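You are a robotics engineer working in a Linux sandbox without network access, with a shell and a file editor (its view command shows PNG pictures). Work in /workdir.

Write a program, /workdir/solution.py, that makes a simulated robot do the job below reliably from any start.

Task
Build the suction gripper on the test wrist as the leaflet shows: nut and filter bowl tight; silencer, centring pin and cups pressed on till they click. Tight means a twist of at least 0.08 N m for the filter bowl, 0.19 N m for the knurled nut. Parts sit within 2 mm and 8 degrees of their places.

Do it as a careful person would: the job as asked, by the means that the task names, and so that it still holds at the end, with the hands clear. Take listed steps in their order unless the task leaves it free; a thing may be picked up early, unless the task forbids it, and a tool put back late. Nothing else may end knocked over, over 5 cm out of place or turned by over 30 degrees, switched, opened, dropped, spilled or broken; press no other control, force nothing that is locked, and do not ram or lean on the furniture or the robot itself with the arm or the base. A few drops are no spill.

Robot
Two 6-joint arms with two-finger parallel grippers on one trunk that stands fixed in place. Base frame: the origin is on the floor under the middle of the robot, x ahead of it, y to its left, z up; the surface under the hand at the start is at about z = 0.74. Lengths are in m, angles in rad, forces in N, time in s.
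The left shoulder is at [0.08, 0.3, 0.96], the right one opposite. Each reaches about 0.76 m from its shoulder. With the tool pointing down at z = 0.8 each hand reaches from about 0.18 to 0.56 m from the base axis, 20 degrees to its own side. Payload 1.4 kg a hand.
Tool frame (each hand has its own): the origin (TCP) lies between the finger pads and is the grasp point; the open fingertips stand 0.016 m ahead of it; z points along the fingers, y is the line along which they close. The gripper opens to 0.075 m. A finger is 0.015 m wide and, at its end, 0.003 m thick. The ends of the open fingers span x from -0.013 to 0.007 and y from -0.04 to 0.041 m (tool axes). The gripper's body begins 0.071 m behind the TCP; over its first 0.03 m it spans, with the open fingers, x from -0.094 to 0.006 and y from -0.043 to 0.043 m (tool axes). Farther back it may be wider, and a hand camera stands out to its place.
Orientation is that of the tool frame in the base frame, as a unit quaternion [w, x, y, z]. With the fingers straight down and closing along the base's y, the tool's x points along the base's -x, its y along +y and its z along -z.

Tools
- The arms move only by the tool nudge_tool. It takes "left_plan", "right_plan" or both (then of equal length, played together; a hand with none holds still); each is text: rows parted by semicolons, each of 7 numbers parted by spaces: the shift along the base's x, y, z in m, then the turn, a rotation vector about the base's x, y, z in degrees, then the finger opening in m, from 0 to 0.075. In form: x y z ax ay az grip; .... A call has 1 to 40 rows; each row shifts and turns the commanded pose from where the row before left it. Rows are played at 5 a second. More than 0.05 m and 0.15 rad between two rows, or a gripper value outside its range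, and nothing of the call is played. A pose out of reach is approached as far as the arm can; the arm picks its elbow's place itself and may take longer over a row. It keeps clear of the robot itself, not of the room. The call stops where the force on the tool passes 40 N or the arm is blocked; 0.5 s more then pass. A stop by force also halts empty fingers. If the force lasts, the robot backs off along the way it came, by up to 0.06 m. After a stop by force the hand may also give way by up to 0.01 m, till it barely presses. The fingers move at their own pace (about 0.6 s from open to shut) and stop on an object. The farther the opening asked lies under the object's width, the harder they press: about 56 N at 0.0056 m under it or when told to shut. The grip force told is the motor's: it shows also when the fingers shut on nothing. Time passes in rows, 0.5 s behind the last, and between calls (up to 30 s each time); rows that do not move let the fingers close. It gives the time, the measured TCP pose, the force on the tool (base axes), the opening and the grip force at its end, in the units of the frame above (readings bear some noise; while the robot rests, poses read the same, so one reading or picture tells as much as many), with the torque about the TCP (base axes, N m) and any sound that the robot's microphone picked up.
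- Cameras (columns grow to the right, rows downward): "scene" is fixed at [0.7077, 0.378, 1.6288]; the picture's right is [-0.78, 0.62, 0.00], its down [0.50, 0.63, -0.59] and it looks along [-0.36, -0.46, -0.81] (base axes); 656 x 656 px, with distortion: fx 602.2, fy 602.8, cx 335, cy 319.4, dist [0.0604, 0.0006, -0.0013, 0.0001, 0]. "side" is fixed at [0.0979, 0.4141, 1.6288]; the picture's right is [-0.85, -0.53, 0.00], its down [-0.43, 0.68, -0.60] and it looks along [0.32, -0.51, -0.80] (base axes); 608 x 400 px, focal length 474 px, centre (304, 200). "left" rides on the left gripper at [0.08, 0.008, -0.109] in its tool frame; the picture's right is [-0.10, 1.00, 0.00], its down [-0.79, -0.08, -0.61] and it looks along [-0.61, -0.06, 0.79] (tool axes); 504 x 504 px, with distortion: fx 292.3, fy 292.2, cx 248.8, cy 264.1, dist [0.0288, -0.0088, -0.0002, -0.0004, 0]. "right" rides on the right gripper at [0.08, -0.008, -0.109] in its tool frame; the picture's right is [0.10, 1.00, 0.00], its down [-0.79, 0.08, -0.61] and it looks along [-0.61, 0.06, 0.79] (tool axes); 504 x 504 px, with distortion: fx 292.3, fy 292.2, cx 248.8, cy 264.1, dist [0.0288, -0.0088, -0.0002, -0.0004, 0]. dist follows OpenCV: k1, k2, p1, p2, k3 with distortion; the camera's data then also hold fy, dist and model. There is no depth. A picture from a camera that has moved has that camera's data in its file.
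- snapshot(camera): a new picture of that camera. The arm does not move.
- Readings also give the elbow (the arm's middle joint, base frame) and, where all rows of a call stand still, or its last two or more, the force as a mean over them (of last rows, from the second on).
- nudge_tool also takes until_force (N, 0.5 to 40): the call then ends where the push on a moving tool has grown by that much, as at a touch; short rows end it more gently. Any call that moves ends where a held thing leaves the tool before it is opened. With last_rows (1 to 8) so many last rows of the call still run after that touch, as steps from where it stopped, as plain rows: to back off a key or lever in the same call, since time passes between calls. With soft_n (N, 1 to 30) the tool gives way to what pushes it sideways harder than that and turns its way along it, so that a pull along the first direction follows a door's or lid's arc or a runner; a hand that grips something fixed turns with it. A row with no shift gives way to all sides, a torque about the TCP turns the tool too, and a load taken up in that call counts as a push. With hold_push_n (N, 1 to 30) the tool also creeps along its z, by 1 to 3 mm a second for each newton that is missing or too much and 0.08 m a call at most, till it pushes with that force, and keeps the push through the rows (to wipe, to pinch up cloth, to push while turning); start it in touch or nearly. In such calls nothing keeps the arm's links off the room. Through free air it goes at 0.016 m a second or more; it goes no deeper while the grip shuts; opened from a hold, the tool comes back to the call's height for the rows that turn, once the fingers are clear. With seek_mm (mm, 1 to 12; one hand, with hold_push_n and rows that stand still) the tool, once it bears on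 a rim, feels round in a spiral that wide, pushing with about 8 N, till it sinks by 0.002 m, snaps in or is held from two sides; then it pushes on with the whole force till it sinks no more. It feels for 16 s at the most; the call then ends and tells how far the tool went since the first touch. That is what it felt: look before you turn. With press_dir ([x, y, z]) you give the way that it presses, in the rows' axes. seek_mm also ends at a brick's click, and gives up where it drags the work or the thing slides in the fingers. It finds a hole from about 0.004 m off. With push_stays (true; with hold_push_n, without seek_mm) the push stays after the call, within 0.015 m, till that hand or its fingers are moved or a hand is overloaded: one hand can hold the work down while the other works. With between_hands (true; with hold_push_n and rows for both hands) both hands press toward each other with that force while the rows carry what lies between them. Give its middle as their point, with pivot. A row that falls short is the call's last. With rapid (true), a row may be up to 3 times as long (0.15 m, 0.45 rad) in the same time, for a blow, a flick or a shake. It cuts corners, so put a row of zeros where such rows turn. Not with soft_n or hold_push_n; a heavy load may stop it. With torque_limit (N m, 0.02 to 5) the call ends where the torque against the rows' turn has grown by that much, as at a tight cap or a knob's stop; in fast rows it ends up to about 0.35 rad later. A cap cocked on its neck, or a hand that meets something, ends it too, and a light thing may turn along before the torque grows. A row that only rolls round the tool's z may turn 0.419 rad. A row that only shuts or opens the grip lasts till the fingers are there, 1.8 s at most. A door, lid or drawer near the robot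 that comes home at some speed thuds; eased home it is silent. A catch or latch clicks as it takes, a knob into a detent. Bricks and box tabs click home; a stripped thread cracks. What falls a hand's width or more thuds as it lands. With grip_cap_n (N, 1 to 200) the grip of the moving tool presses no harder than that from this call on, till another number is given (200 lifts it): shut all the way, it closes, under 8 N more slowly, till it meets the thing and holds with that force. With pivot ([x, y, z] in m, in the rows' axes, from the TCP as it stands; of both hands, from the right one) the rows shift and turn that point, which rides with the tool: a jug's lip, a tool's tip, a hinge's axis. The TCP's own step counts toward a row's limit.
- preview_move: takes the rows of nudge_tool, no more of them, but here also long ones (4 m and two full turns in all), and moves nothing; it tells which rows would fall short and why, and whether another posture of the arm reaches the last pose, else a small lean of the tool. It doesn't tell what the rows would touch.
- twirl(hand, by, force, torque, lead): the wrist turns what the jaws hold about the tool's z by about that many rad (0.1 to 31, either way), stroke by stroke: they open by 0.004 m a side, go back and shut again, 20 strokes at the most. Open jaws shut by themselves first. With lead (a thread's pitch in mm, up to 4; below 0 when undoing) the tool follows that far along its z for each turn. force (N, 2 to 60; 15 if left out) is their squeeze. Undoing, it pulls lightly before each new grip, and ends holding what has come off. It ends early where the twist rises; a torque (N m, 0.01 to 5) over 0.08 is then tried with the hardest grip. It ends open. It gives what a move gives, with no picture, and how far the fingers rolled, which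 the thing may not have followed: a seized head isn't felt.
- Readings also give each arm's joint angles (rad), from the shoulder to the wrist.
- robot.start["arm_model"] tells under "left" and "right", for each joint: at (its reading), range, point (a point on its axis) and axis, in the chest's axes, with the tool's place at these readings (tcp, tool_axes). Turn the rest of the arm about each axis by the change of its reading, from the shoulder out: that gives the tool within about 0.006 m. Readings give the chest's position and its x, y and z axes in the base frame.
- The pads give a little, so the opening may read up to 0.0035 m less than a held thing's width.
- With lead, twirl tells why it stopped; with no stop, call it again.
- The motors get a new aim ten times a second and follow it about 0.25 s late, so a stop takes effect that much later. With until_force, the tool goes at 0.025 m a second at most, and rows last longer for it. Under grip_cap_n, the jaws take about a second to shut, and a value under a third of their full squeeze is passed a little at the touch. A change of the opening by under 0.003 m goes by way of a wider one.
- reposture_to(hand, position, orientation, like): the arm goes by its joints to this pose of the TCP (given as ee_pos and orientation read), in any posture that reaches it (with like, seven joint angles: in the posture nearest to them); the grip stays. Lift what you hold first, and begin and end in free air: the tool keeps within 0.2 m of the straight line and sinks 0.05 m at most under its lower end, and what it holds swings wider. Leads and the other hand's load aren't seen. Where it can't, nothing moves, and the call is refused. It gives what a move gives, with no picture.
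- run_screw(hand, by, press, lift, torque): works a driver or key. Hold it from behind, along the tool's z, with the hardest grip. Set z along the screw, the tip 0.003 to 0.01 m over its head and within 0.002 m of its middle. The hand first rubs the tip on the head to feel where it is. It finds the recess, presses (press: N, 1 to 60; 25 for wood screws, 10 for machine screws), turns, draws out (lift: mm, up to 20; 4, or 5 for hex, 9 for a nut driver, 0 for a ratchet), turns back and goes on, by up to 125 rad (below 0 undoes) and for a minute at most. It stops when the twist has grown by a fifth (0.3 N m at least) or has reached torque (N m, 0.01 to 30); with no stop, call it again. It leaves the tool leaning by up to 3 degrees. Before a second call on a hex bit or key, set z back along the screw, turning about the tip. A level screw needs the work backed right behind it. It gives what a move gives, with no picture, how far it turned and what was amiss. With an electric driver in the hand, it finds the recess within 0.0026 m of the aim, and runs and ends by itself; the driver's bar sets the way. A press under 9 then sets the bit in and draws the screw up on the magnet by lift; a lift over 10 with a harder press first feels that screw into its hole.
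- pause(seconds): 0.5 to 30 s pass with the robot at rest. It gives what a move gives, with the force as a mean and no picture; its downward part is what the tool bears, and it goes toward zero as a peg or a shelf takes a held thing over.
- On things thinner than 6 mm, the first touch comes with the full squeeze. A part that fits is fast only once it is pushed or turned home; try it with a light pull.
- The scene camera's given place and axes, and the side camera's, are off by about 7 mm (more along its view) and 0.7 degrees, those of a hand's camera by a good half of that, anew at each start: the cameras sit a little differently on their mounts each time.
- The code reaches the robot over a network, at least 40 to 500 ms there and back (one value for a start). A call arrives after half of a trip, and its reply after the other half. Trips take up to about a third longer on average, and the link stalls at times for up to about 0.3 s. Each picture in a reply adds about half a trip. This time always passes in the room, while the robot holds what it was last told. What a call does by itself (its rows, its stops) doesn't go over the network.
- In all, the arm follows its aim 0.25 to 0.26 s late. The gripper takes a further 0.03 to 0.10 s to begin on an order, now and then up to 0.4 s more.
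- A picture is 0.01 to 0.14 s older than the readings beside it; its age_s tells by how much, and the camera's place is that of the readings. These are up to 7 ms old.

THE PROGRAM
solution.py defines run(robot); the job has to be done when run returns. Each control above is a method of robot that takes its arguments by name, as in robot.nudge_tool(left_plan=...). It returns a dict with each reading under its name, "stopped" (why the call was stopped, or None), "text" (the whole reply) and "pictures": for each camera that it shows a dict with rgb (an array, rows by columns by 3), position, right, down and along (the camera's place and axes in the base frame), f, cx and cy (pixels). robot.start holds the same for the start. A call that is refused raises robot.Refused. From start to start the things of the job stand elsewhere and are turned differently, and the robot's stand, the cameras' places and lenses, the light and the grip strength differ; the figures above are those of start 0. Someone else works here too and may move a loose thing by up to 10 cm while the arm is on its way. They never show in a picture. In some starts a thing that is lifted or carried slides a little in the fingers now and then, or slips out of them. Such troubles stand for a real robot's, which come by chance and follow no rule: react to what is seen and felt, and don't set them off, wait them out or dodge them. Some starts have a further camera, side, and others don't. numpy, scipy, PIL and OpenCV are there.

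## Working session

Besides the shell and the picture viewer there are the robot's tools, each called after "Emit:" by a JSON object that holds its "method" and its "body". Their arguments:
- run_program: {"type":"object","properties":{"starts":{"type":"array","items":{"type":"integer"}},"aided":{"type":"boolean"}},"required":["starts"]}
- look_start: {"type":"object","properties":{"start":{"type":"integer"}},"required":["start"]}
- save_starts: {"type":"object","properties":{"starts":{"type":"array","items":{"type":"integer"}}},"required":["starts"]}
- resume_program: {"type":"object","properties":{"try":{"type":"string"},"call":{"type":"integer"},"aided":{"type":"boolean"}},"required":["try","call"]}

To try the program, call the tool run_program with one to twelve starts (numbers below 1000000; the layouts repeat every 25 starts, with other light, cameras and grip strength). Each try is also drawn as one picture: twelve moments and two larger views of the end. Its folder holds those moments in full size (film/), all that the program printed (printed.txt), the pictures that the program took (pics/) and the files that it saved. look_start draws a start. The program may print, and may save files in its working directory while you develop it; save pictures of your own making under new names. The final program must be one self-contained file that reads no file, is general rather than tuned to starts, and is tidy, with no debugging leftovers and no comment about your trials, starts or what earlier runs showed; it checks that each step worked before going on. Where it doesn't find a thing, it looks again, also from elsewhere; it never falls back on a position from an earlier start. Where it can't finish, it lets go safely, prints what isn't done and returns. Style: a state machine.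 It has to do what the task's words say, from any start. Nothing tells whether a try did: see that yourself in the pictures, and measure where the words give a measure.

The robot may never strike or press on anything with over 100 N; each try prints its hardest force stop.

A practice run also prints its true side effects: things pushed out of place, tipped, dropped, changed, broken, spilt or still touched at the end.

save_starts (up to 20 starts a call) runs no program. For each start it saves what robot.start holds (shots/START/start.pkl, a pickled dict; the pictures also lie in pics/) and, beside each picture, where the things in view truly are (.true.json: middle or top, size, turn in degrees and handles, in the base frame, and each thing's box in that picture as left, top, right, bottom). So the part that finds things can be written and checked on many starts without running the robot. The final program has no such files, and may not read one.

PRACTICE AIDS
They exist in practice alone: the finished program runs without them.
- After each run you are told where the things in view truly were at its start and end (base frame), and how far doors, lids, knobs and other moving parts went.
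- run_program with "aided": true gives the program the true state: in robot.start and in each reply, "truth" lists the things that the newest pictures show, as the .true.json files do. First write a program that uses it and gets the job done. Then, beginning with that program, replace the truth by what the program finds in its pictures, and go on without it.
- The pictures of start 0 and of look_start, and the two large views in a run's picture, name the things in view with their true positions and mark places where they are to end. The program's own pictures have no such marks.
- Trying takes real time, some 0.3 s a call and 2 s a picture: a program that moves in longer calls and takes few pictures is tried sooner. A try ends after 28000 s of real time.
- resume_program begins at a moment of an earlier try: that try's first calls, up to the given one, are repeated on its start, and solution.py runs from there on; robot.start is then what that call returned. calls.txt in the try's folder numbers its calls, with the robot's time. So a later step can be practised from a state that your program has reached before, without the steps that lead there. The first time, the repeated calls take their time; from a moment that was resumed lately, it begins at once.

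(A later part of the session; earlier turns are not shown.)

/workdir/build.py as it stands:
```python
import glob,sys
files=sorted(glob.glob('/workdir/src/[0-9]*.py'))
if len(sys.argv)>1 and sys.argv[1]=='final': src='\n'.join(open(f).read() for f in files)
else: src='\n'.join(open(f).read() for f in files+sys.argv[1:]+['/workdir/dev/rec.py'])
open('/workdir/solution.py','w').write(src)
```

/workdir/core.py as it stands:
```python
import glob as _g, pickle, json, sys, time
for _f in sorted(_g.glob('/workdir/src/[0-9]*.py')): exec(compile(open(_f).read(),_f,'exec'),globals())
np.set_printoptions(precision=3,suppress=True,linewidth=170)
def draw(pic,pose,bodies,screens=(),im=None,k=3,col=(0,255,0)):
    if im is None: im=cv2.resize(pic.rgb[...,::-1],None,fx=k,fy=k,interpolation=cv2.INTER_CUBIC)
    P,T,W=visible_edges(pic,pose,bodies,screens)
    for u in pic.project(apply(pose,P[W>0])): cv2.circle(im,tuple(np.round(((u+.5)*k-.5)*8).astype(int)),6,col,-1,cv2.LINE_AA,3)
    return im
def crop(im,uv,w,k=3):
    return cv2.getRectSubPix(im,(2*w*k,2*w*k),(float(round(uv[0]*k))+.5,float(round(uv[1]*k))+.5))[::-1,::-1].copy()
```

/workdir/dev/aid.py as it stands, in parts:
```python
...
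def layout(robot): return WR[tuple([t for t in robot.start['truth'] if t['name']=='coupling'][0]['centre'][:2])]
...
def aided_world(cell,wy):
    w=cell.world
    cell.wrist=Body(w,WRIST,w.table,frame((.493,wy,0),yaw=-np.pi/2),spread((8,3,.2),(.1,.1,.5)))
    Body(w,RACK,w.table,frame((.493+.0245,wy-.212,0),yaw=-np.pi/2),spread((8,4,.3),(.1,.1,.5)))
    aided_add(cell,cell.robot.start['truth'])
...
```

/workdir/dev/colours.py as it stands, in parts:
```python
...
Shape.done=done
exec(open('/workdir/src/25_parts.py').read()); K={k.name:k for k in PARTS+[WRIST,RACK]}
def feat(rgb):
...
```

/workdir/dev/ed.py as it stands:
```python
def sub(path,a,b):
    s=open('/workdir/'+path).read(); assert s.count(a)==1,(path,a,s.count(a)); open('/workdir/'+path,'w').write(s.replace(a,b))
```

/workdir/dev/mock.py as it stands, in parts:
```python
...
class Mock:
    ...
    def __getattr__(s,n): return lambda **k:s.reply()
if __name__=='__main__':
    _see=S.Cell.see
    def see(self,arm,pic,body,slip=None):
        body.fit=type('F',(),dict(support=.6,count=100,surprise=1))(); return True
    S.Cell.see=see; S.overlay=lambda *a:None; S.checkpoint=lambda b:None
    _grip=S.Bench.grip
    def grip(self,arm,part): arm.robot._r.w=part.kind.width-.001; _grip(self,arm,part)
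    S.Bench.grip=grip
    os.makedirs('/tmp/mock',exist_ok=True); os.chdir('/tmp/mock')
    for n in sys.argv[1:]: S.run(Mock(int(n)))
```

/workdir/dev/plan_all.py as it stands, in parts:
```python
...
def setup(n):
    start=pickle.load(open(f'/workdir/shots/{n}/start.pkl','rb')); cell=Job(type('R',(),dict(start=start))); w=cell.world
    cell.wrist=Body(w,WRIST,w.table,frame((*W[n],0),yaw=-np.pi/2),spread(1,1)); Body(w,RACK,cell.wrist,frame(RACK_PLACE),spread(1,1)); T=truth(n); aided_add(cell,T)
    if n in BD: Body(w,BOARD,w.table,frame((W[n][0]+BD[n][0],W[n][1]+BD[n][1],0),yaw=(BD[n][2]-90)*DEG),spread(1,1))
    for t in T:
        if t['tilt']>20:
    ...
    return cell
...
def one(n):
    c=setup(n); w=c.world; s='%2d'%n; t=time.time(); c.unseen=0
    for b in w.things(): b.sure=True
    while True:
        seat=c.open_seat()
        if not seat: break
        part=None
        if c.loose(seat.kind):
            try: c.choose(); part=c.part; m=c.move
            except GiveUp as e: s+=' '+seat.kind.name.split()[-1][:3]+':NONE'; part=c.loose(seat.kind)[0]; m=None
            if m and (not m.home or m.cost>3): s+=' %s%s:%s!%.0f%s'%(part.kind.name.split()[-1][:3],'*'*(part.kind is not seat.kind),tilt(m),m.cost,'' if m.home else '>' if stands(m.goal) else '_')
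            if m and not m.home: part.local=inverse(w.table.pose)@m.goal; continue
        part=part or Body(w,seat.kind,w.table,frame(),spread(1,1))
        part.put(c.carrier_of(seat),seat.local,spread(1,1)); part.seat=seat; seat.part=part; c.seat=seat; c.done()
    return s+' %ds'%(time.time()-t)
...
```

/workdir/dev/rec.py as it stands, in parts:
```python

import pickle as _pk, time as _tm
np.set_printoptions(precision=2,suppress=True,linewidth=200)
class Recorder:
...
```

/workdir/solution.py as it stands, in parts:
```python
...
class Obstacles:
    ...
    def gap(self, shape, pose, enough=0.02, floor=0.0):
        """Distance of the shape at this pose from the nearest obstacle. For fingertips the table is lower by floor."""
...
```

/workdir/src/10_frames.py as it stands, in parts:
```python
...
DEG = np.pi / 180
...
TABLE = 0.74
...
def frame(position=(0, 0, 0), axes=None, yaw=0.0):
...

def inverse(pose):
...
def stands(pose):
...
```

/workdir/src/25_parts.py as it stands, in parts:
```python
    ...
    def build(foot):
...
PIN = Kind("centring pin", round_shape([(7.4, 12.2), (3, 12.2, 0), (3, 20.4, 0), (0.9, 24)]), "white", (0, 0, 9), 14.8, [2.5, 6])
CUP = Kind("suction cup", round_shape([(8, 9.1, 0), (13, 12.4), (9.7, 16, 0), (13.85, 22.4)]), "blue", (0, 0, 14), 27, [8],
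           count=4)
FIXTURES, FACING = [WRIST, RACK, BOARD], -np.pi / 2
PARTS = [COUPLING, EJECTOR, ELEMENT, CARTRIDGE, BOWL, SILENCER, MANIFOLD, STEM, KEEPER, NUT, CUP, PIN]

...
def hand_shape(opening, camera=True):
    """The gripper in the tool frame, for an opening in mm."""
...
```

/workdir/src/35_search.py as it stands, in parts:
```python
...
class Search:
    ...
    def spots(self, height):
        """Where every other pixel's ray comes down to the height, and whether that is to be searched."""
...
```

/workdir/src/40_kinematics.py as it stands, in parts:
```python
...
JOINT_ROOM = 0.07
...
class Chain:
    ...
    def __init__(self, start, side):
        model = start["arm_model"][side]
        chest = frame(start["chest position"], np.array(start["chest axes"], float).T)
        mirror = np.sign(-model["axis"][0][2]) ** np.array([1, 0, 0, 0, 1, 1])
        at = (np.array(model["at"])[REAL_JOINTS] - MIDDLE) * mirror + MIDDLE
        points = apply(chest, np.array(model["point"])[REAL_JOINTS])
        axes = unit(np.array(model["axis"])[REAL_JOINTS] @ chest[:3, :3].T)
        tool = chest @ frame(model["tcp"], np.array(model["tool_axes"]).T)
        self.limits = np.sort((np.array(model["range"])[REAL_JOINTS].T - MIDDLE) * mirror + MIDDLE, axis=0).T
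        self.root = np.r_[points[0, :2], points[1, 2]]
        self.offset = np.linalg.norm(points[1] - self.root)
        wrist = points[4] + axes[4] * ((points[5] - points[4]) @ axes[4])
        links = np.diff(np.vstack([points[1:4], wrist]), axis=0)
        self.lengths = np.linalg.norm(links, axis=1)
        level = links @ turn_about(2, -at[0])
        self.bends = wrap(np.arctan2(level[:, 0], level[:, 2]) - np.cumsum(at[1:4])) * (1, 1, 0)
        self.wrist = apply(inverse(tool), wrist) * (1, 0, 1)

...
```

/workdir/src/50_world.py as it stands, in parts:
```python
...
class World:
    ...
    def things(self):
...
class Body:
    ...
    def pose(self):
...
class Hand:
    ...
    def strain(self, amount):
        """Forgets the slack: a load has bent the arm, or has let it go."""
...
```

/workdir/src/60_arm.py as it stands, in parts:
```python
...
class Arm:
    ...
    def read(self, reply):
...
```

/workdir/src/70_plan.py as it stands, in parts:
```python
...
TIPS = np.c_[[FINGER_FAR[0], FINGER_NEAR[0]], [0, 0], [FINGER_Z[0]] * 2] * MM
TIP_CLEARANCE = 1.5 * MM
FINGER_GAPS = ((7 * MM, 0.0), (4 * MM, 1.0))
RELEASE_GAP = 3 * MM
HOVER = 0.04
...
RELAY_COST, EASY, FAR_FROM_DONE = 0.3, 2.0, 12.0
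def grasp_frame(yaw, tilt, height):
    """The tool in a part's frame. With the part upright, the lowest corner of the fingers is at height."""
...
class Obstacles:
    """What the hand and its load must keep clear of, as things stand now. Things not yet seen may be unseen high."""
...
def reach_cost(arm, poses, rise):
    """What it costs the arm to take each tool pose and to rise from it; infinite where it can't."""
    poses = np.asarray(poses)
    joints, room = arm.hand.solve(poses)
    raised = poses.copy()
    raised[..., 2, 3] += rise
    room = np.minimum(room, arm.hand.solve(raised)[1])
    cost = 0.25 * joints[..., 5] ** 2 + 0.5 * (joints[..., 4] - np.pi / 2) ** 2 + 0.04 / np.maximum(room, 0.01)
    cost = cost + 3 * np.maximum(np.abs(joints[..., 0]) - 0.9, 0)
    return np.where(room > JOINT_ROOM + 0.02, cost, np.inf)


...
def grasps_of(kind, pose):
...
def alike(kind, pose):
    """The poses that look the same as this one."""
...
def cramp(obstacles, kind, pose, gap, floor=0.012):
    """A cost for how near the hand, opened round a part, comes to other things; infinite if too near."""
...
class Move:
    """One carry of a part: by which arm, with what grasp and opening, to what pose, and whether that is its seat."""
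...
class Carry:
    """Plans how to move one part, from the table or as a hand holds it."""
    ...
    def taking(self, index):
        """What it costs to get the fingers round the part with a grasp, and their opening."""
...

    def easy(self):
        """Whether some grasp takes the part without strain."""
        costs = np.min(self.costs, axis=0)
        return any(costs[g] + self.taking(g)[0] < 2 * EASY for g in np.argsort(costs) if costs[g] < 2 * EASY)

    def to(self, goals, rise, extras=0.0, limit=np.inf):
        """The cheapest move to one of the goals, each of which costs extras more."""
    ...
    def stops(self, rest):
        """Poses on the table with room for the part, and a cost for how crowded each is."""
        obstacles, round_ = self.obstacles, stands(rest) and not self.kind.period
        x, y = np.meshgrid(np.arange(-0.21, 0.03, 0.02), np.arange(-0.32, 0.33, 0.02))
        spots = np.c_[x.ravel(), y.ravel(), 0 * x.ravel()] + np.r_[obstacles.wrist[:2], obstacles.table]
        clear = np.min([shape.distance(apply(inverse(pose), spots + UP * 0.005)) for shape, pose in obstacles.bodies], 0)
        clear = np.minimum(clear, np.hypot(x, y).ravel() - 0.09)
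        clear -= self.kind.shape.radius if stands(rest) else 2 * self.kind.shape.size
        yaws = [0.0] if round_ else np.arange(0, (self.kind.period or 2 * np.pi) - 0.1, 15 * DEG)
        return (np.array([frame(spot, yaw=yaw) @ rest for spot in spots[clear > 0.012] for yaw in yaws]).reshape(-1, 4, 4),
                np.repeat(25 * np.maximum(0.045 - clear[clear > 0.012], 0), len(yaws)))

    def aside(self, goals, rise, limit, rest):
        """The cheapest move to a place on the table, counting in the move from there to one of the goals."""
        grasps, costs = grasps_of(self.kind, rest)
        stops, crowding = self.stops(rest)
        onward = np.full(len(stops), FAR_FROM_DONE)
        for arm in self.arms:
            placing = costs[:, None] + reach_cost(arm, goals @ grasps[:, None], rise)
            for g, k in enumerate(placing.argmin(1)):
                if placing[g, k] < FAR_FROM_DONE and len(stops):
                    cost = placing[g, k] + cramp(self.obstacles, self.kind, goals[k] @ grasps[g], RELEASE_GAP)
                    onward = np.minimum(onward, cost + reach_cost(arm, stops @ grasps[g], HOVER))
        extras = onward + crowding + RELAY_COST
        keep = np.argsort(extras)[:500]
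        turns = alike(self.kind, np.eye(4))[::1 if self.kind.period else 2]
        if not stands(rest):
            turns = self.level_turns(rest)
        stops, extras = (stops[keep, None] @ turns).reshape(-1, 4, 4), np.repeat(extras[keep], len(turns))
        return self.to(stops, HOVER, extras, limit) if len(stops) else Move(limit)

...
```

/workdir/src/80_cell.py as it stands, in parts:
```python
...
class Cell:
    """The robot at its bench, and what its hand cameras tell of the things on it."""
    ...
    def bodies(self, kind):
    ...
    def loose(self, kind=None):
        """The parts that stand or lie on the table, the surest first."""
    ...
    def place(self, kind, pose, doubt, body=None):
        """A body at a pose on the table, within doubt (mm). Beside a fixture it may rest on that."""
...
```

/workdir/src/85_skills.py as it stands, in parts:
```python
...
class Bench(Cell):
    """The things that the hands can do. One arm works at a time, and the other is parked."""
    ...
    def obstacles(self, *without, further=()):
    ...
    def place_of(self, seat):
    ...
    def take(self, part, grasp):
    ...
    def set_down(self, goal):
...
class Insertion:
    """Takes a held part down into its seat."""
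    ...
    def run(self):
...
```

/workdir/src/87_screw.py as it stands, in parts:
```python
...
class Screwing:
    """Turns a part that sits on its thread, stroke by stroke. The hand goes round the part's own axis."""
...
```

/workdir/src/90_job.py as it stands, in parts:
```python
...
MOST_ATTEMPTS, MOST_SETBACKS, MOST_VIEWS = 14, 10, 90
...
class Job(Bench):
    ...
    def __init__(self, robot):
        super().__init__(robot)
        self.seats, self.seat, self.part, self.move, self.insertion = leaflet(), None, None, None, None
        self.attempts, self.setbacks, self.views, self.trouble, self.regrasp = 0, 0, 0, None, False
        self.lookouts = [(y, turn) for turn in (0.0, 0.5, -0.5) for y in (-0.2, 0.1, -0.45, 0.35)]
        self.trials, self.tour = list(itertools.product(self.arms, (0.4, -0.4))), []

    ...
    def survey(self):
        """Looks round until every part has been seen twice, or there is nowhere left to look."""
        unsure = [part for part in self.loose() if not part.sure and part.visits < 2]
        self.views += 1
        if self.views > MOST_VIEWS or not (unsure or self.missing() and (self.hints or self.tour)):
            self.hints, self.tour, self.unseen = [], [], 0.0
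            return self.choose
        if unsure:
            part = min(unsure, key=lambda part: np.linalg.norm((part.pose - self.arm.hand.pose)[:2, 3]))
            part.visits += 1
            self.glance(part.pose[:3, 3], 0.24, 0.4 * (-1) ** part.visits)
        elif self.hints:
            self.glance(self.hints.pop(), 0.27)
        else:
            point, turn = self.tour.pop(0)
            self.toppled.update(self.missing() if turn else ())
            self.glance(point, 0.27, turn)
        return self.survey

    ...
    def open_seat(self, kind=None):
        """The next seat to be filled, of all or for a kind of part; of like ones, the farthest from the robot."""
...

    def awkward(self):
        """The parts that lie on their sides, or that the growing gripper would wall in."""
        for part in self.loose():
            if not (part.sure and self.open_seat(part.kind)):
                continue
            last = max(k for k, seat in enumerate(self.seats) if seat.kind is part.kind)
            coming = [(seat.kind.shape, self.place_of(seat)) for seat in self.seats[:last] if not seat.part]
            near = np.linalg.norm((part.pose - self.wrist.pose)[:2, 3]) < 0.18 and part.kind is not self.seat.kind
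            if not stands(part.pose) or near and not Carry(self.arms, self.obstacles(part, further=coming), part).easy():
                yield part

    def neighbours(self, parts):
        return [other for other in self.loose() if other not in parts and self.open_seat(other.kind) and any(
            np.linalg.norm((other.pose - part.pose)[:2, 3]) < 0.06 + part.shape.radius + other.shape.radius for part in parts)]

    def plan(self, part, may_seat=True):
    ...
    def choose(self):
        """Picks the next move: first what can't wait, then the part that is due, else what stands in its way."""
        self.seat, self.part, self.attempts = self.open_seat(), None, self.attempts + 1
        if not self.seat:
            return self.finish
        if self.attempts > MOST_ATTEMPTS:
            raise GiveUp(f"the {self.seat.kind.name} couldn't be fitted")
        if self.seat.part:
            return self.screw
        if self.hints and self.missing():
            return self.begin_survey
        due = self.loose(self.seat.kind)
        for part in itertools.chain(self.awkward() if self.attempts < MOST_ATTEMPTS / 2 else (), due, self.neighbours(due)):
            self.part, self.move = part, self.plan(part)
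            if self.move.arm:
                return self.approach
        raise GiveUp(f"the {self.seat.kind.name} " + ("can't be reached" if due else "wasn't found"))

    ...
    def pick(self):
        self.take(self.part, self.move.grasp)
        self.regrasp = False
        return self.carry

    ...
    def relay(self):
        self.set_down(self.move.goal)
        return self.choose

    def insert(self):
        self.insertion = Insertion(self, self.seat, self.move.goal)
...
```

```bash
cd /workdir && export OMP_NUM_THREADS=1 OPENBLAS_NUM_THREADS=1; python - <<'E'
import sys,re; sys.path.insert(0,'dev')
from ed import sub
s=open('src/70_plan.py').read(); a=s.index('    def aside(self')
s=s[:a]+'''    def ranked_stops(self, rest, goals, rise):
        """The best places to set the part down, with the cost of the move from there to one of the goals."""
        grasps, costs = grasps_of(self.kind, rest)
        stops, crowding = self.stops(rest)
        onward = np.full(len(stops), FAR_FROM_DONE)
        for arm in self.arms:
            placing = costs[:, None] + reach_cost(arm, goals @ grasps[:, None], rise)
            for g, k in enumerate(placing.argmin(1)):
                if placing[g, k] < onward.max():
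                    cost = placing[g, k] + cramp(self.obstacles, self.kind, goals[k] @ grasps[g], RELEASE_GAP)
                    onward = np.minimum(onward, cost + reach_cost(arm, stops @ grasps[g], HOVER))
        extras = onward + crowding + RELAY_COST
        keep = np.argsort(extras)[:500]
        if stands(rest):
            turns = alike(self.kind, np.eye(4))[::1 if self.kind.period else 2]
        else:
            level = np.arctan2(*rest[1, 1::-1]) - np.arctan2(*self.grasps[0, 1::-1, 1])
            turns = np.array([frame(yaw=level), frame(yaw=level + np.pi)])
        return (stops[keep, None] @ turns).reshape(-1, 4, 4), np.repeat(extras[keep], len(turns))

    def best(self, goals, rise, may_seat):
        """The next move toward one of the goals: straight there, to a stop on the table, or for want of that to one
        where the part lies on its side."""
        move = self.to(goals, rise) if may_seat else Move()
        move.home = True
        for rest in self.kind.rests:
            if move.cost > EASY:
                stops, extras = self.ranked_stops(rest, goals, rise)
                relay = self.to(stops, HOVER, extras, move.cost)
                move, goals, rise = relay if relay.arm else move, stops[::5], HOVER
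            if move.arm:
                break
        return move
'''
s=s.replace('''        yaws = [0.0] if round_ else''','''        free = clear > min(0.012, np.sort(clear)[-3])
        yaws = [0.0] if round_ else''').replace('''for spot in spots[clear > 0.012] for yaw in yaws]).reshape(-1, 4, 4),''','''for spot in spots[free] for yaw in yaws]),''').replace('clear[clear > 0.012]','clear[free]')
open('src/70_plan.py','w').write(s)
s=open('src/90_job.py').read(); a=s.index('    def awkward'); b=s.index('    def neighbours')
s=s[:a]+'''    def walled_in(self, part):
        """Whether the growing gripper would keep the hand from the part."""
        if not self.open_seat(part.kind) or np.linalg.norm((part.pose - self.wrist.pose)[:2, 3]) > 0.25:
            return False
        last = max(k for k, seat in enumerate(self.seats) if seat.kind is part.kind)
        coming = [(seat.kind.shape, self.place_of(seat)) for seat in self.seats[:last] if not seat.part]
        earlier = [other for other in self.loose() if PARTS.index(other.kind) <= PARTS.index(part.kind)]
        now, then = (Carry(self.arms, self.obstacles(*earlier, further=further), part).least() for further in ([], coming))
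        return then > max(now + 1, 1.5 * EASY)

'''+s[b:]
s=s.replace('''            self.hints, self.tour, self.unseen = [], [], 0.0
''','''            self.hints, self.tour, self.unseen = [], [], 0.0
            self.early = [part for part in self.loose() if part.sure and (not stands(part.pose) or self.walled_in(part))]
''').replace('''        for part in itertools.chain(self.awkward() if self.attempts < MOST_ATTEMPTS / 2 else (), due, self.neighbours(due)):
''','''        early = [part for part in self.loose() if part in self.early and self.open_seat(part.kind)]
        for part in early * (self.attempts < MOST_ATTEMPTS / 2) + due + self.neighbours(due):
''').replace('''        self.set_down(self.move.goal)
        return self.choose
''','''        self.set_down(self.move.goal)
        self.early = [part for part in self.early if part is not self.part or not stands(part.pose)]
        return self.choose
''').replace('self.trials, self.tour = list(itertools.product(self.arms, (0.4, -0.4))), []','self.trials, self.tour, self.early = list(itertools.product(self.arms, (0.4, -0.4))), [], []')
s=s.replace('self.part, self.move = part, self.plan(part)','self.part, self.move = part, self.plan(part, stands(part.pose))').replace('''        self.take(self.part, self.move.grasp)
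        self.regrasp = False
''','''        self.regrasp = not stands(self.part.pose)
        self.take(self.part, self.move.grasp)
''')
open('src/90_job.py','w').write(s)
sub('src/70_plan.py','''    def easy(self):
        """Whether some grasp takes the part without strain."""
        costs = np.min(self.costs, axis=0)
        return any(costs[g] + self.taking(g)[0] < 2 * EASY for g in np.argsort(costs) if costs[g] < 2 * EASY)
''','''    def least(self):
        """The cost of the cheapest grasp."""
        costs, best = np.min(self.costs, axis=0), np.inf
        for g in np.argsort(costs):
            if costs[g] < best:
                best = min(best, costs[g] + self.taking(g)[0])
        return best
''')
sub('src/25_parts.py','NUT, CUP, PIN]','NUT, PIN, CUP]')
sub('dev/plan_all.py',"b.sure=True\n","b.sure=True\n    c.survey()\n")
E
time python dev/plan_all.py 1 7 2 19 23 18 3 4 5 8 12 13 15 16 17 21 22 | cut -c1-200
```

```text
Still running in the background as job /tmp/bash_jobs.1000/2edd1d4d01a5 (pid 6202).
```

```bash
cat /tmp/bash_jobs.1000/2edd1d4d01a5/stdout; top -bn1 | head -12; kill -- -$(cat /tmp/bash_jobs.1000/2edd1d4d01a5/pid)
```

```text
 1 ste*:r-100!4_ ste*:r-85!2_ ste*:r-85!2_ ste*:r-85!2_ ste*:r-85!2_ ste*:r-85!2_ ste*:r-85!2_ ste*:r-85!2_ ste*:r-85!2_ ste*:r-85!2_ ste*:r-85!2_ ste*:r-85!2_ ste*:r-85!2_ ste*:r-85!2_ ste*:r-85!2_ s
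 7 ste*:r103!4_ ste*:r95!3_ ste*:r95!3_ ste*:r95!3_ ste*:r95!3_ ste*:r95!3_ ste*:r95!3_ ste*:r95!3_ ste*:r95!3_ ste*:r95!3_ ste*:r95!3_ ste*:r95!3_ ste*:r95!3_ ste*:r95!3_ ste*:r95!3_ ste*:r95!3_ ste*
 2 bod*:r35!6> bod*:r10!3> bod*:r10!3> bod*:r10!3> bod*:r10!3> bod*:r10!3> pla:l30!2> 27s
19 ste*:r15!1> ste*:r10!1> ste*:r10!1> ste*:r10!1> ste*:r10!1> ste*:r10!1> ste*:r10!1> ste*:r10!1> ste*:r10!1> ste*:r10!1> ste*:r10!1> ste*:r10!1> ste*:r10!1> ste*:r10!1> ste*:r10!1> ste*:r10!1> ste*:
23 bod:l10!4> pla:l45!5> 14s
18 ele:r10!1> ste:r45!3> 54s
 3 ste*:r25!1> ste*:r15!1> ste*:r15!1> ste*:r15!1> ste*:r15!1> ste*:r15!1> cou:l35!4> ste*:r15!1> ste*:r15!1> ste*:r15!1> ste*:r15!1> ste*:r15!1> ste*:r15!1> bod:l15!4> ste*:r15!1> ste*:r15!1> ste*:r1
 4 ele:r20!2> ste:r15!1> cup:r40!3> 16s
 5 bod:l15!4> ste:l30!2> pla:l15!2> 6s
 8 cou:l10!3> bod:l10!3> 9s
12 cou:l35!3 ele:r15!2> pla:l30!3> 15s
13 ste:r10!1> 9s
15 cou:r10!3> bod:l10!3> pla:l30!3> 15s
16 ste:l40!3 pin:r10!2> 25s
17 11s
21 4s
22 cou:l10!3> bod:l10!4> 20s
top - 22:33:58 up  5:23,  0 users,  load average: 0.04, 0.75, 1.36
Tasks: 71 total, 2 running, 69 sleep, 0 d-sleep, 0 stopped, 0 zombie
%Cpu(s):  0.0 us,  2.4 sy,  0.0 ni, 97.6 id,  0.0 wa,  0.0 hi,  0.0 si,  0.0 st 
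MiB Mem :   3987.3 total,   3829.8 free,    259.8 used,     43.4 buff/cache     
MiB Swap:      0.0 total,      0.0 free,      0.0 used.   3727.4 avail Mem 

  PID USER      PR  NI    VIRT    RES    SHR S  %CPU  %MEM     TIME+ COMMAND
    1 root      10 -10   68344  13340   9632 S   0.0   0.3   1:16.95 process_a+
    2 root      20   0       0      0      0 S   0.0   0.0   0:00.00 kthreadd
    3 root      20   0       0      0      0 S   0.0   0.0   0:00.00 pool_work+
    4 root       0 -20       0      0      0 I   0.0   0.0   0:00.00 kworker/R+
    5 root       0 -20       0      0      0 I   0.0   0.0   0:00.00 kworker/R+bash: kill: (-6202) - No such process
```

```bash
cd /workdir && export OMP_NUM_THREADS=1 OPENBLAS_NUM_THREADS=1; python - <<'E'
import sys; sys.path.insert(0,'dev')
from ed import sub
sub('dev/plan_all.py',"part.local=inverse(w.table.pose)@m.goal; continue","part.local=inverse(w.table.pose)@m.goal; c.early=[p for p in c.early if p is not part or not stands(p.pose)]; continue")
from plan_all import *
c=setup(0); arm=c.arms[1]; print([np.round(j['range'],2).tolist() for j in c.robot.start['arm_model']['right']['joints']])
for x in (.2,.25,.3,.35,.4,.45):
  out=[]
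  for yaw in (0,30,60,90,120):
    T=np.arange(-60,71,5); P=np.array([frame((x,-.3,.74))@grasp_frame(yaw*DEG,t*DEG,.004) for t in T]); ok=reach_cost(arm,P,HOVER)<np.inf
    out.append((yaw,int(T[ok].min()),int(T[ok].max())) if ok.any() else None)
  print(x,*out)
ob=Obstacles(c.world,c.wrist,c.world.things()[1:])
for h in (.0015,.021): print([(t,round(1000*ob.gap(hand_shape(26),frame((.25,-.3,.74))@grasp_frame(0,t*DEG,h),.01,.012))) for t in (-55,-50,-45,-40,-35,45,50,55,60,65,70)])
E
sed -n 66,100p src/40_kinematics.py
```

```text
    def trunk_gap(self, joints):
        """How far the hand stays from the trunk's slab and from the posts that the arms stand on."""
        pose = self.pose(joints)
        balls = HAND_BALLS[:, :3] @ np.swapaxes(pose[..., :3, :3], -1, -2) + pose[..., None, :3, 3]
        balls[..., 1] = np.abs(balls[..., 1])
        balls -= np.abs(self.root)
        beyond = balls - TRUNK_CORNER
        slab = np.linalg.norm(np.maximum(beyond, 0), axis=-1) + np.minimum(beyond.max(-1), 0)
        return (np.minimum(slab, np.hypot(balls[..., 0], balls[..., 1]) - POST_RADIUS) - HAND_BALLS[:, 3]).min(-1)

    def room(self, joints):
        """What is left (rad, or its like) before a joint's limit or the trunk stops the arm."""
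        room = np.minimum(joints - self.limits[:, 0], self.limits[:, 1] - joints).min(-1)
        return np.minimum(room, JOINT_ROOM + 5 * self.trunk_gap(joints))

    def solve(self, pose, offsets=0.0):
        """Joints, less offsets, for a tool pose, and the room that they leave, also to a straight elbow."""
        axes = pose[..., :3, :3]
        wrist = pose[..., :3, 3] + axes @ self.wrist - self.root
        swivel = -np.arctan2(wrist[..., 1], wrist[..., 0])
        axes = turn_about(2, swivel) @ axes
        swing = np.arccos(np.clip(-axes[..., 1, 2], -1, 1))
        pitch = np.arctan2(axes[..., 0, 2], axes[..., 2, 2]) % (2 * np.pi)
        roll = np.arctan2(-(rest := np.swapaxes(turn_about(1, pitch) @ turn_about(0, np.pi / 2 - swing), -1, -2)
                            @ axes)[..., 1, 0], rest[..., 0, 0])
        upper, lower, last = self.lengths
        out = np.hypot(wrist[..., 0], wrist[..., 1]) - self.offset - last * np.sin(pitch)
        up = wrist[..., 2] - last * np.cos(pitch)
        stretch = (out ** 2 + up ** 2 - upper ** 2 - lower ** 2) / (2 * upper * lower)
        bend = np.arccos(np.clip(stretch, -1, 1))
        shoulder = np.arctan2(out, up) - np.arctan2(lower * np.sin(bend), upper + lower * np.cos(bend))
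        sums = np.stack([shoulder, shoulder + bend, pitch], -1) - self.bends
        joints = np.concatenate([swivel[..., None], np.diff(sums, prepend=0), np.stack([swing, roll], -1)], -1)
        joints = joints - offsets
        return joints, np.minimum(self.room(joints), 0.5 * (bend - 0.3) - np.maximum(stretch - 1, 0))Traceback (most recent call last):
  File "<stdin>", line 5, in <module>
KeyError: 'joints'
```

```bash
cd /workdir && export OMP_NUM_THREADS=1 OPENBLAS_NUM_THREADS=1; python - <<'E'
import sys; sys.path.insert(0,'dev')
from plan_all import *
c=setup(0); arm=c.arms[1]; print(arm.chain.limits.T)
for x in (.2,.25,.3,.35,.4,.45):
  out=[]
  for yaw in (0,30,60,90,120):
    T=np.arange(-60,71,5); P=np.array([frame((x,-.3,.74))@grasp_frame(yaw*DEG,t*DEG,.004) for t in T]); ok=reach_cost(arm,P,HOVER)<np.inf
    out.append((yaw,int(T[ok].min()),int(T[ok].max())) if ok.any() else None)
  print(x,*out)
ob=Obstacles(c.world,c.wrist,c.world.things()[1:])
for h in (.0015,.021): print([(t,round(1000*ob.gap(hand_shape(26),frame((.25,-.3,.74))@grasp_frame(0,t*DEG,h),.01,.012))) for t in (-55,-50,-45,-40,-35,45,50,55,60,65,70)])
E
```

```text
[[-3.019 -1.536  0.035 -1.536  0.035 -2.059]
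 [ 2.583  2.059  3.054  1.536  3.107  2.059]]
0.2 (0, -60, -15) (30, -60, -25) None None None
0.25 (0, -50, -5) (30, -55, 0) (60, -60, 10) (90, -60, 35) None
0.3 (0, -40, 10) (30, -45, 15) (60, -60, 65) (90, -60, 35) (120, -60, 0)
0.35 (0, -35, 45) (30, -35, 60) (60, -50, 70) (90, -60, 40) (120, -60, 0)
0.4 (0, -25, 55) (30, -30, 65) (60, -40, 70) (90, -60, 45) (120, -60, -5)
0.45 (0, -15, 60) (30, -20, 70) (60, -30, 70) (90, -60, 50) (120, -60, -5)
[(-55, -23), (-50, -13), (-45, -2), (-40, 9), (-35, 10), (45, 10), (50, -1), (55, -15), (60, -28), (65, -41), (70, -54)]
[(-55, -4), (-50, 7), (-45, 10), (-40, 10), (-35, 10), (45, 10), (50, 10), (55, 5), (60, -8), (65, -21), (70, -34)]
```

```bash
cd /workdir && export OMP_NUM_THREADS=1 OPENBLAS_NUM_THREADS=1; python - <<'E'
import sys; sys.path.insert(0,'dev')
from ed import sub
sub('src/70_plan.py','''    return np.where(room > JOINT_ROOM + 0.02, cost, np.inf)
''','''    over_table = (poses[..., 2, :] @ OVERHANGS.T).min(-1) > TABLE
    return np.where((room > JOINT_ROOM + 0.02) & over_table, cost, np.inf)
''')
sub('src/70_plan.py','TIP_CLEARANCE = ','OVERHANGS = np.array([(-0.095, 0, -0.07, 1), (0.107, 0, -0.1, 1)])\nTIP_CLEARANCE = ')
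E
time timeout 500 python dev/plan_all.py 1 7 2 19 | cut -c1-200
```

```text
 1 ste*:r105!5_ ste*:r55!3> 20s
 7 ste*:r103!5_ ste*:r55!3> ele:l45!3 man:l10!3> pla:l15!2> 26s
 2 bod*:r35!6> pla:l30!2> 17s
19 ste*:r15!1> pin:r20!3 17s
real	0m46.347s
user	1m19.472s
sys	0m3.861s
```

```bash
cd /workdir && export OMP_NUM_THREADS=1 OPENBLAS_NUM_THREADS=1; python - <<'E'
s=open('dev/mock.py').read(); s=s[:s.index("if __name__")]+'''if __name__=='__main__':
    exec(open('/workdir/dev/aid.py').read().replace('def mmdeg','def _x').replace('def overlay','def _y'),S.__dict__)
    def see(self,arm,pic,body,slip=None):
        body.fit=type('F',(),dict(support=.6,count=100,surprise=1))(); return True
    S.Cell.see=see
    def fx(self,arm):
        if not self.wrist:
            S.aided_world(self,S.layout(self.robot)[1]); self.place(S.BOARD,S.frame((.68,self.wrist.pose[1,3],0),yaw=-np.pi/2),1)
            for k in S.PARTS:
                for i in range(k.count-len(self.bodies(k))): self.place(k,S.frame((.3,self.wrist.pose[1,3]-.25-.06*i,0)),1)
    S.Cell.discover_fixtures=fx
    _grip=S.Bench.grip
    def grip(self,part): self.robot._r.w=part.kind.width-.001; _grip(self,part)
    S.Bench.grip=grip
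    S.Insertion.press=lambda s:None
    S.Screwing.stroke=(lambda f:lambda s:f(s) and s.left>0)(S.Screwing.stroke); S.Screwing.tighten=(lambda f:lambda s:f(s) or True)(S.Screwing.tighten)
    os.makedirs('/tmp/mock',exist_ok=True); os.chdir('/tmp/mock')
    for n in sys.argv[1:]: S.run(Mock(int(n)))
'''
open('dev/mock.py','w').write(s)
E
python build.py dev/trace.py && time timeout 550 python dev/mock.py 21; grep -E "=====" /tmp/mock/log.txt | cut -c1-110 | head -30; tail -5 /tmp/mock/log.txt
```

```text
Giving up: the coupling wasn't found.
Not done: coupling, ejector body, filter element, nozzle cartridge, filter bowl, silencer, manifold, cup stem, cup stem, cup stem, cup stem, keeper plate, knurled nut, centring pin, suction cup, suction cup, suction cup, suction cup
calls 128 sim 190.7 cpu 24
12 18.7 ===== survey []
12 18.7 ===== choose approach coup home cost 1.5 right psi 20 [0.35, -0.099, 0.74]
23 35.0 ===== carry coup home cost 1.3 right psi 19
44 62.8 ===== check False [-6.7 -1.3 38.4 -0.3  1.5  0. ]
44 62.8 ===== TROUBLE the coupling isn't in its seat
47 67.1 ===== choose g  
47 67.1 ===== survey ['coupling']
127 187.6 ===== choose None  
127 187.6 ===== TROUBLE abandon
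128 190.7 ===== finish 0
127 187.6   look   0/0 
127 187.6 ===== choose None  
127 187.6 ===== TROUBLE abandon
128 190.7     follow travel_to 12 r lag [7, -26, 11, -18, 13, 13] F [0, 0, 0] T [0, 0, 0] op 55.0/0  
128 190.7 ===== finish 0
real	0m25.317s
user	0m24.414s
sys	0m0.802s
```

```bash
cd /workdir && export OMP_NUM_THREADS=1 OPENBLAS_NUM_THREADS=1; sed -i 's/    S.Insertion.press=lambda s:None/    S.Insertion.press=lambda s:None; S.SEAT_SLACK=1/' dev/mock.py; time timeout 550 python dev/mock.py 21; grep -E "TROUBLE|Error|File" /tmp/mock/log.txt | cut -c1-130 | head -20; tail -3 /tmp/mock/log.txt
```

```text
The suction gripper is built.
calls 536 sim 693.5 cpu 55
535 690.8 ===== choose g  
536 693.5     follow travel_to 10 r lag [7, -26, 11, -18, -13, -13] F [0, 0, 0] T [0, 0, 0] op 33.0/0  
536 693.5 ===== finish 18
real	0m57.477s
user	0m55.587s
sys	0m0.760s
```

Emit:
{"method": "run_program", "body": {"starts": [46,5,26,39], "aided": true}}

```text
start 46: the program ran to its end; ended at 917 s after 440 calls; force stops 1, the hardest at 42 N; side effects: none; picture: runs/021_start46/film.png
truly, at the start (base frame, m): coupling middle [0.35, -0.099, 0.749], turned -78.0 degrees; ejector body middle [0.292, -0.194, 0.762], turned -175.0 degrees; nozzle cartridge middle [0.468, -0.31, 0.755], turned -53.0 degrees; filter element middle [0.54, -0.089, 0.75], turned -61.0 degrees; manifold middle [0.34, 0.089, 0.746], turned -45.0 degrees; keeper plate middle [0.541, -0.014, 0.744], turned 85.0 degrees; cup stem middle [0.37, -0.46, 0.762], turned -21.0 degrees; cup stem middle [0.269, -0.439, 0.762], turned -7.0 degrees; cup stem middle [0.594, -0.497, 0.762], turned 144.0 degrees; cup stem middle [0.258, -0.255, 0.762], turned -94.0 degrees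; silencer middle [0.463, -0.47, 0.754], turned -6.0 degrees; filter bowl middle [0.61, -0.433, 0.757], turned -87.0 degrees; knurled nut middle [0.604, -0.133, 0.751], turned 109.0 degrees; centring pin middle [0.373, -0.363, 0.752], turned 77.0 degrees; suction cup middle [0.439, -0.11, 0.751], turned 70.0 degrees; suction cup middle [0.386, -0.272, 0.751], turned 33.0 degrees
truly, at the end (base frame, m): coupling middle [0.493, -0.203, 0.805], turned -92.0 degrees; ejector body middle [0.493, -0.203, 0.836], turned -102.0 degrees; nozzle cartridge middle [0.482, -0.258, 0.837], turned -113.0 degrees; filter element middle [0.505, -0.148, 0.852], turned -69.0 degrees; manifold middle [0.34, 0.089, 0.746], turned -45.0 degrees; keeper plate middle [0.541, -0.014, 0.744], turned 85.0 degrees; cup stem middle [0.37, -0.46, 0.762], turned -21.0 degrees; cup stem middle [0.269, -0.439, 0.762], turned -7.0 degrees; cup stem middle [0.594, -0.497, 0.762], turned 144.0 degrees; cup stem middle [0.258, -0.255, 0.762], turned -94.0 degrees; silencer middle [0.395, -0.432, 0.754], turned -11.0 degrees; filter bowl middle [0.505, -0.148, 0.853], turned -51.0 degrees; knurled nut middle [0.604, -0.133, 0.751], turned 109.0 degrees; centring pin middle [0.373, -0.363, 0.752], turned 77.0 degrees; suction cup middle [0.439, -0.11, 0.751], turned 70.0 degrees; suction cup middle [0.386, -0.272, 0.751], turned 33.0 degrees
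CRASH ft_scores
    scores[max(-v, 0):, max(-u, 0):][:patch.shape[0], :patch.shape[1]] += np.float32(weight) * patch
ValueError: operands could not be broadcast together with shapes (0,13) (499,13) (0,13) 

calls 440 sim 916.1 cpu 181

start 5: the program ran to its end; ended at 969 s after 492 calls; force stops 0; side effects: none; picture: runs/021_start5/film.png
truly, at the start (base frame, m): coupling middle [0.364, -0.048, 0.749], turned -38.0 degrees; ejector body middle [0.511, 0.057, 0.762], turned -9.0 degrees; nozzle cartridge middle [0.278, -0.395, 0.755], turned 49.0 degrees; filter element middle [0.356, -0.442, 0.75], turned -75.0 degrees; manifold middle [0.29, 0.089, 0.746], turned 90.0 degrees; keeper plate middle [0.553, 0.158, 0.744], turned -143.0 degrees; cup stem middle [0.553, -0.018, 0.762], turned 102.0 degrees; cup stem middle [0.381, -0.296, 0.762], turned 73.0 degrees; cup stem middle [0.607, -0.132, 0.762], turned 52.0 degrees; cup stem middle [0.549, -0.305, 0.762], turned -147.0 degrees; silencer middle [0.259, -0.134, 0.754], turned 142.0 degrees; filter bowl middle [0.605, -0.219, 0.757], turned 118.0 degrees; knurled nut middle [0.393, 0.11, 0.751], turned 109.0 degrees; centring pin middle [0.338, -0.232, 0.752], turned -16.0 degrees; suction cup middle [0.381, -0.208, 0.751], turned 113.0 degrees; suction cup middle [0.389, -0.152, 0.751], turned -38.0 degrees
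truly, at the end (base frame, m): coupling middle [0.343, -0.023, 0.749], turned -61.0 degrees; ejector body middle [0.511, 0.057, 0.762], turned -9.0 degrees; nozzle cartridge middle [0.278, -0.395, 0.755], turned 49.0 degrees; filter element middle [0.356, -0.442, 0.75], turned -75.0 degrees; manifold middle [0.29, 0.089, 0.746], turned 90.0 degrees; keeper plate middle [0.553, 0.158, 0.744], turned -143.0 degrees; cup stem middle [0.553, -0.018, 0.762], turned 102.0 degrees; cup stem middle [0.381, -0.296, 0.762], turned 73.0 degrees; cup stem middle [0.607, -0.132, 0.762], turned 52.0 degrees; cup stem middle [0.549, -0.305, 0.762], turned -147.0 degrees; silencer middle [0.259, -0.134, 0.754], turned 142.0 degrees; filter bowl middle [0.605, -0.219, 0.757], turned 118.0 degrees; knurled nut middle [0.393, 0.11, 0.751], turned 109.0 degrees; centring pin middle [0.338, -0.232, 0.752], turned -16.0 degrees; suction cup middle [0.381, -0.208, 0.751], turned 113.0 degrees; suction cup middle [0.389, -0.152, 0.751], turned -38.0 degrees
Giving up: the coupling doesn't go home.
Not done: coupling, ejector body, filter element, nozzle cartridge, filter bowl, silencer, manifold, cup stem, cup stem, cup stem, cup stem, keeper plate, knurled nut, centring pin, suction cup, suction cup, suction cup, suction cup
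calls 492 sim 969.2 cpu 207

start 26: the program ran to its end; ended at 1193 s after 539 calls; force stops 0; side effects: none; picture: runs/021_start26/film.png
truly, at the start (base frame, m): coupling middle [0.312, -0.195, 0.749], turned 180.0 degrees; ejector body middle [0.54, -0.04, 0.762], turned 9.0 degrees; nozzle cartridge middle [0.623, -0.51, 0.755], turned 47.0 degrees; filter element middle [0.375, -0.264, 0.75], turned 100.0 degrees; manifold middle [0.378, 0.006, 0.746], turned -112.0 degrees; keeper plate middle [0.556, -0.15, 0.744], turned -70.0 degrees; cup stem middle [0.589, -0.324, 0.762], turned -99.0 degrees; cup stem middle [0.269, -0.333, 0.762], turned -139.0 degrees; cup stem middle [0.604, -0.563, 0.762], turned -57.0 degrees; cup stem middle [0.559, -0.366, 0.747], turned 142.0 degrees; silencer middle [0.28, -0.404, 0.754], turned 102.0 degrees; filter bowl middle [0.283, -0.539, 0.757], turned 123.0 degrees; knurled nut middle [0.458, -0.2, 0.751], turned -171.0 degrees; centring pin middle [0.434, -0.548, 0.752], turned -23.0 degrees; suction cup middle [0.4, -0.22, 0.751], turned -5.0 degrees; suction cup middle [0.441, -0.489, 0.751], turned -76.0 degrees
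truly, at the end (base frame, m): coupling middle [0.345, -0.102, 0.749], turned -45.0 degrees; ejector body middle [0.54, -0.04, 0.762], turned 9.0 degrees; nozzle cartridge middle [0.623, -0.51, 0.755], turned 47.0 degrees; filter element middle [0.375, -0.264, 0.75], turned 100.0 degrees; manifold middle [0.378, 0.004, 0.746], turned -113.0 degrees; keeper plate middle [0.556, -0.15, 0.744], turned -70.0 degrees; cup stem middle [0.589, -0.324, 0.762], turned -99.0 degrees; cup stem middle [0.269, -0.333, 0.762], turned -139.0 degrees; cup stem middle [0.604, -0.563, 0.762], turned -57.0 degrees; cup stem middle [0.288, -0.025, 0.762], turned 0.0 degrees; silencer middle [0.28, -0.404, 0.754], turned 102.0 degrees; filter bowl middle [0.283, -0.539, 0.757], turned 123.0 degrees; knurled nut middle [0.458, -0.2, 0.751], turned -171.0 degrees; centring pin middle [0.434, -0.548, 0.752], turned -23.0 degrees; suction cup middle [0.4, -0.22, 0.751], turned -5.0 degrees; suction cup middle [0.441, -0.489, 0.751], turned -76.0 degrees
Giving up: the coupling doesn't go home.
Not done: coupling, ejector body, filter element, nozzle cartridge, filter bowl, silencer, manifold, cup stem, cup stem, cup stem, cup stem, keeper plate, knurled nut, centring pin, suction cup, suction cup, suction cup, suction cup
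calls 539 sim 1192.6 cpu 262

start 39: the program ran to its end; ended at 1822 s after 890 calls; force stops 0; side effects: none; picture: runs/021_start39/film.png
truly, at the start (base frame, m): coupling middle [0.347, -0.044, 0.749], turned 96.0 degrees; ejector body middle [0.461, -0.13, 0.762], turned 177.0 degrees; nozzle cartridge middle [0.34, -0.347, 0.755], turned -39.0 degrees; filter element middle [0.352, -0.167, 0.75], turned -14.0 degrees; manifold middle [0.289, 0.111, 0.746], turned 35.0 degrees; keeper plate middle [0.451, 0.16, 0.744], turned 52.0 degrees; cup stem middle [0.332, -0.215, 0.762], turned 105.0 degrees; cup stem middle [0.514, 0.051, 0.762], turned -74.0 degrees; cup stem middle [0.593, -0.105, 0.762], turned 143.0 degrees; cup stem middle [0.601, -0.027, 0.762], turned -110.0 degrees; silencer middle [0.549, 0.102, 0.754], turned 56.0 degrees; filter bowl middle [0.45, -0.2, 0.757], turned 172.0 degrees; knurled nut middle [0.567, 0.21, 0.751], turned -75.0 degrees; centring pin middle [0.414, -0.328, 0.752], turned -155.0 degrees; suction cup middle [0.281, -0.296, 0.751], turned -43.0 degrees; suction cup middle [0.613, -0.39, 0.751], turned 158.0 degrees
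truly, at the end (base frame, m): coupling middle [0.493, -0.053, 0.805], turned -92.0 degrees; ejector body middle [0.493, -0.053, 0.829], turned -93.0 degrees; nozzle cartridge middle [0.49, -0.109, 0.83], turned -13.0 degrees; filter element middle [0.495, 0.003, 0.845], turned 33.0 degrees; manifold middle [0.493, -0.053, 0.835], turned 86.0 degrees; keeper plate middle [0.493, -0.053, 0.849], turned -4.0 degrees; cup stem middle [0.469, -0.026, 0.854], turned 108.0 degrees; cup stem middle [0.466, -0.077, 0.854], turned 34.0 degrees; cup stem middle [0.516, -0.08, 0.854], turned 119.0 degrees; cup stem middle [0.52, -0.03, 0.854], turned -82.0 degrees; silencer middle [0.49, -0.109, 0.843], turned 46.0 degrees; filter bowl middle [0.495, 0.003, 0.846], turned -161.0 degrees; knurled nut middle [0.493, -0.053, 0.871], turned -111.0 degrees; centring pin middle [0.414, -0.328, 0.752], turned -155.0 degrees; suction cup middle [0.281, -0.296, 0.751], turned -43.0 degrees; suction cup middle [0.613, -0.39, 0.751], turned 158.0 degrees
Giving up: a place is out of reach.
Not done: knurled nut (not tight), centring pin, suction cup, suction cup, suction cup, suction cup
calls 890 sim 1821.9 cpu 374
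```

```bash
cd /workdir
grep -E "\*|=====|#" runs/021_start5/log.txt | grep -v "# new" | cut -c1-150 | head -42
```

```text
12 28.8 ===== survey ['filter element', 'nozzle cartridge', 'silencer', 'manifold', 'cup stem', 'keeper plate', 'knurled nut', 'centring pin', 'suctio
47 94.5 ===== choose approach coup home cost 1.6 right psi 20 [0.363, -0.049, 0.739]
57 112.0 ===== carry coup home cost 1.3 right psi 19
59 117.6 * coup run True [ -2.    0.6 164.6   0.4  -0.2   0.8] [-8.1, -2.8, -4.1] 
61 121.0 * coup enter True [ -0.5   0.4 144.7  -0.    0.5   0. ] [-3.8, -1.2, 0.1] 
67 130.6 * coup enter True [  2.9   1.6 144.8   0.3  -0.1   0.3] [-4.1, -1.5, 0.0] 
69 136.3 * coup enter True [  3.1   1.6 144.8   0.3  -0.1   0.4] [-4.0, -1.8, 3.6] 
72 140.8 * coup enter True [  2.1  -0.4 147.6  -0.1  -0.   -0. ] [8.1, 3.5, 1.6] 
78 150.6 * coup enter True [  0.4   0.1 140.8  -0.7   0.8   0.7] [-4.6, -2.6, -1.7] 
80 155.8 * coup pass_gate True [ 0.6  0.5 69.3 -0.  -0.1  0.3] [0.5, -0.2, 1.4] 
82 159.3 * coup pass_gate True [ 0.7 -0.1 58.4  0.1 -0.1  0.2] [0.6, 1.2, 6.0] 
84 161.8 * coup settle True [ 0.8 -0.1 58.4  0.  -0.2  0. ] [0.3, -0.8, 5.3] 
86 164.4 * coup push True [ 0.9 -0.1 58.3  0.  -0.2 -0.1] [-1.0, -1.2, 6.3] 
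89 171.6 * coup push True [ 0.9 -0.1 58.3  0.  -0.2 -0.1] [-1.0, 2.5, 9.0] 
92 178.7 * coup push True [ 1.  -0.1 58.2 -0.  -0.2 -0.2] [-1.9, -1.8, 12.8] 
93 184.2 ===== TROUBLE the coupling doesn't go home
96 189.5 ===== carry coup home cost 1.3 right psi 19
98 191.7 * coup run True [ -3.8  -2.5 155.8  -0.5   1.3  -0. ] [3.7, 0.7, -1.2] 
100 194.4 * coup enter True [  4.3   1.6 155.    0.4  -0.8  -0.2] [6.9, 1.8, 0.2] 
106 204.2 * coup enter True [  1.    1.4 143.8  -0.   -0.    1.1] [-0.3, 0.3, 0.9] 
108 209.7 * coup enter True [  0.3  -0.2 130.3  -0.8   1.    1.1] [-0.9, -1.1, -0.4] 
110 214.4 * coup pass_gate True [ 0.9  0.4 69.2 -0.  -0.3  0.2] [-0.4, -0.9, 2.3] 
112 218.0 * coup pass_gate True [ 0.6  0.3 58.2  0.4 -0.3  0.1] [-3.8, 0.2, 5.0] 
114 220.6 * coup settle True [ 0.7  0.1 58.2  0.3 -0.2  0.1] [-7.6, -3.9, 0.4] 
116 223.3 * coup push True [ 0.8  0.  58.2  0.1 -0.1 -0. ] [-4.1, -2.1, 2.1] 
119 230.4 * coup push True [ 1.   0.  58.1  0.1 -0.2 -0. ] [2.2, 1.5, 11.3] 
122 237.5 * coup push True [ 1.  -0.1 58.2  0.  -0.2 -0. ] [-0.4, 0.4, 12.7] 
123 243.0 ===== TROUBLE the coupling doesn't go home
126 248.4 ===== carry coup aside cost 2.0 right psi 19
136 269.2 ===== choose approach coup home cost 1.6 right psi 20 [0.343, -0.023, 0.739]
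147 285.3 ===== carry coup home cost 1.3 right psi 20
149 289.6 * coup run True [ -2.2   0.1 162.1   0.1   0.    0.2] [-7.7, -3.3, -3.3] 
151 292.6 * coup enter True [  1.6   1.4 150.5   0.2  -0.3   0.1] [0.1, 1.4, 1.9] 
156 300.9 * coup enter True [ -0.2  -0.2 138.5  -0.3   1.2   0. ] [-7.0, -1.8, -1.9] 
158 306.1 * coup pass_gate True [ 0.5  0.  65.9  0.  -0.  -0.6] [0.4, -0.2, 0.5] 
160 309.6 * coup pass_gate True [ 0.4  0.2 58.4  0.  -0.3  0. ] [-0.4, 0.0, 6.4] 
162 312.1 * coup settle True [ 0.6  0.6 58.2  0.3 -0.3  0.3] [-1.0, -0.5, 6.7] 
164 314.8 * coup push True [ 0.8  0.5 58.3  0.1  0.1 -0.2] [-8.0, -4.5, 2.7] 
167 322.1 * coup push True [ 1.4  0.8 58.1  0.3 -0.5  0.2] [5.0, 3.0, 4.5] 
170 329.3 * coup push True [ 1.2  0.6 58.   0.2 -0.2  0.1] [-7.8, -4.2, 9.6] 
171 334.8 ===== TROUBLE the coupling doesn't go home
174 340.1 ===== carry coup home cost 1.3 right psi 19
```

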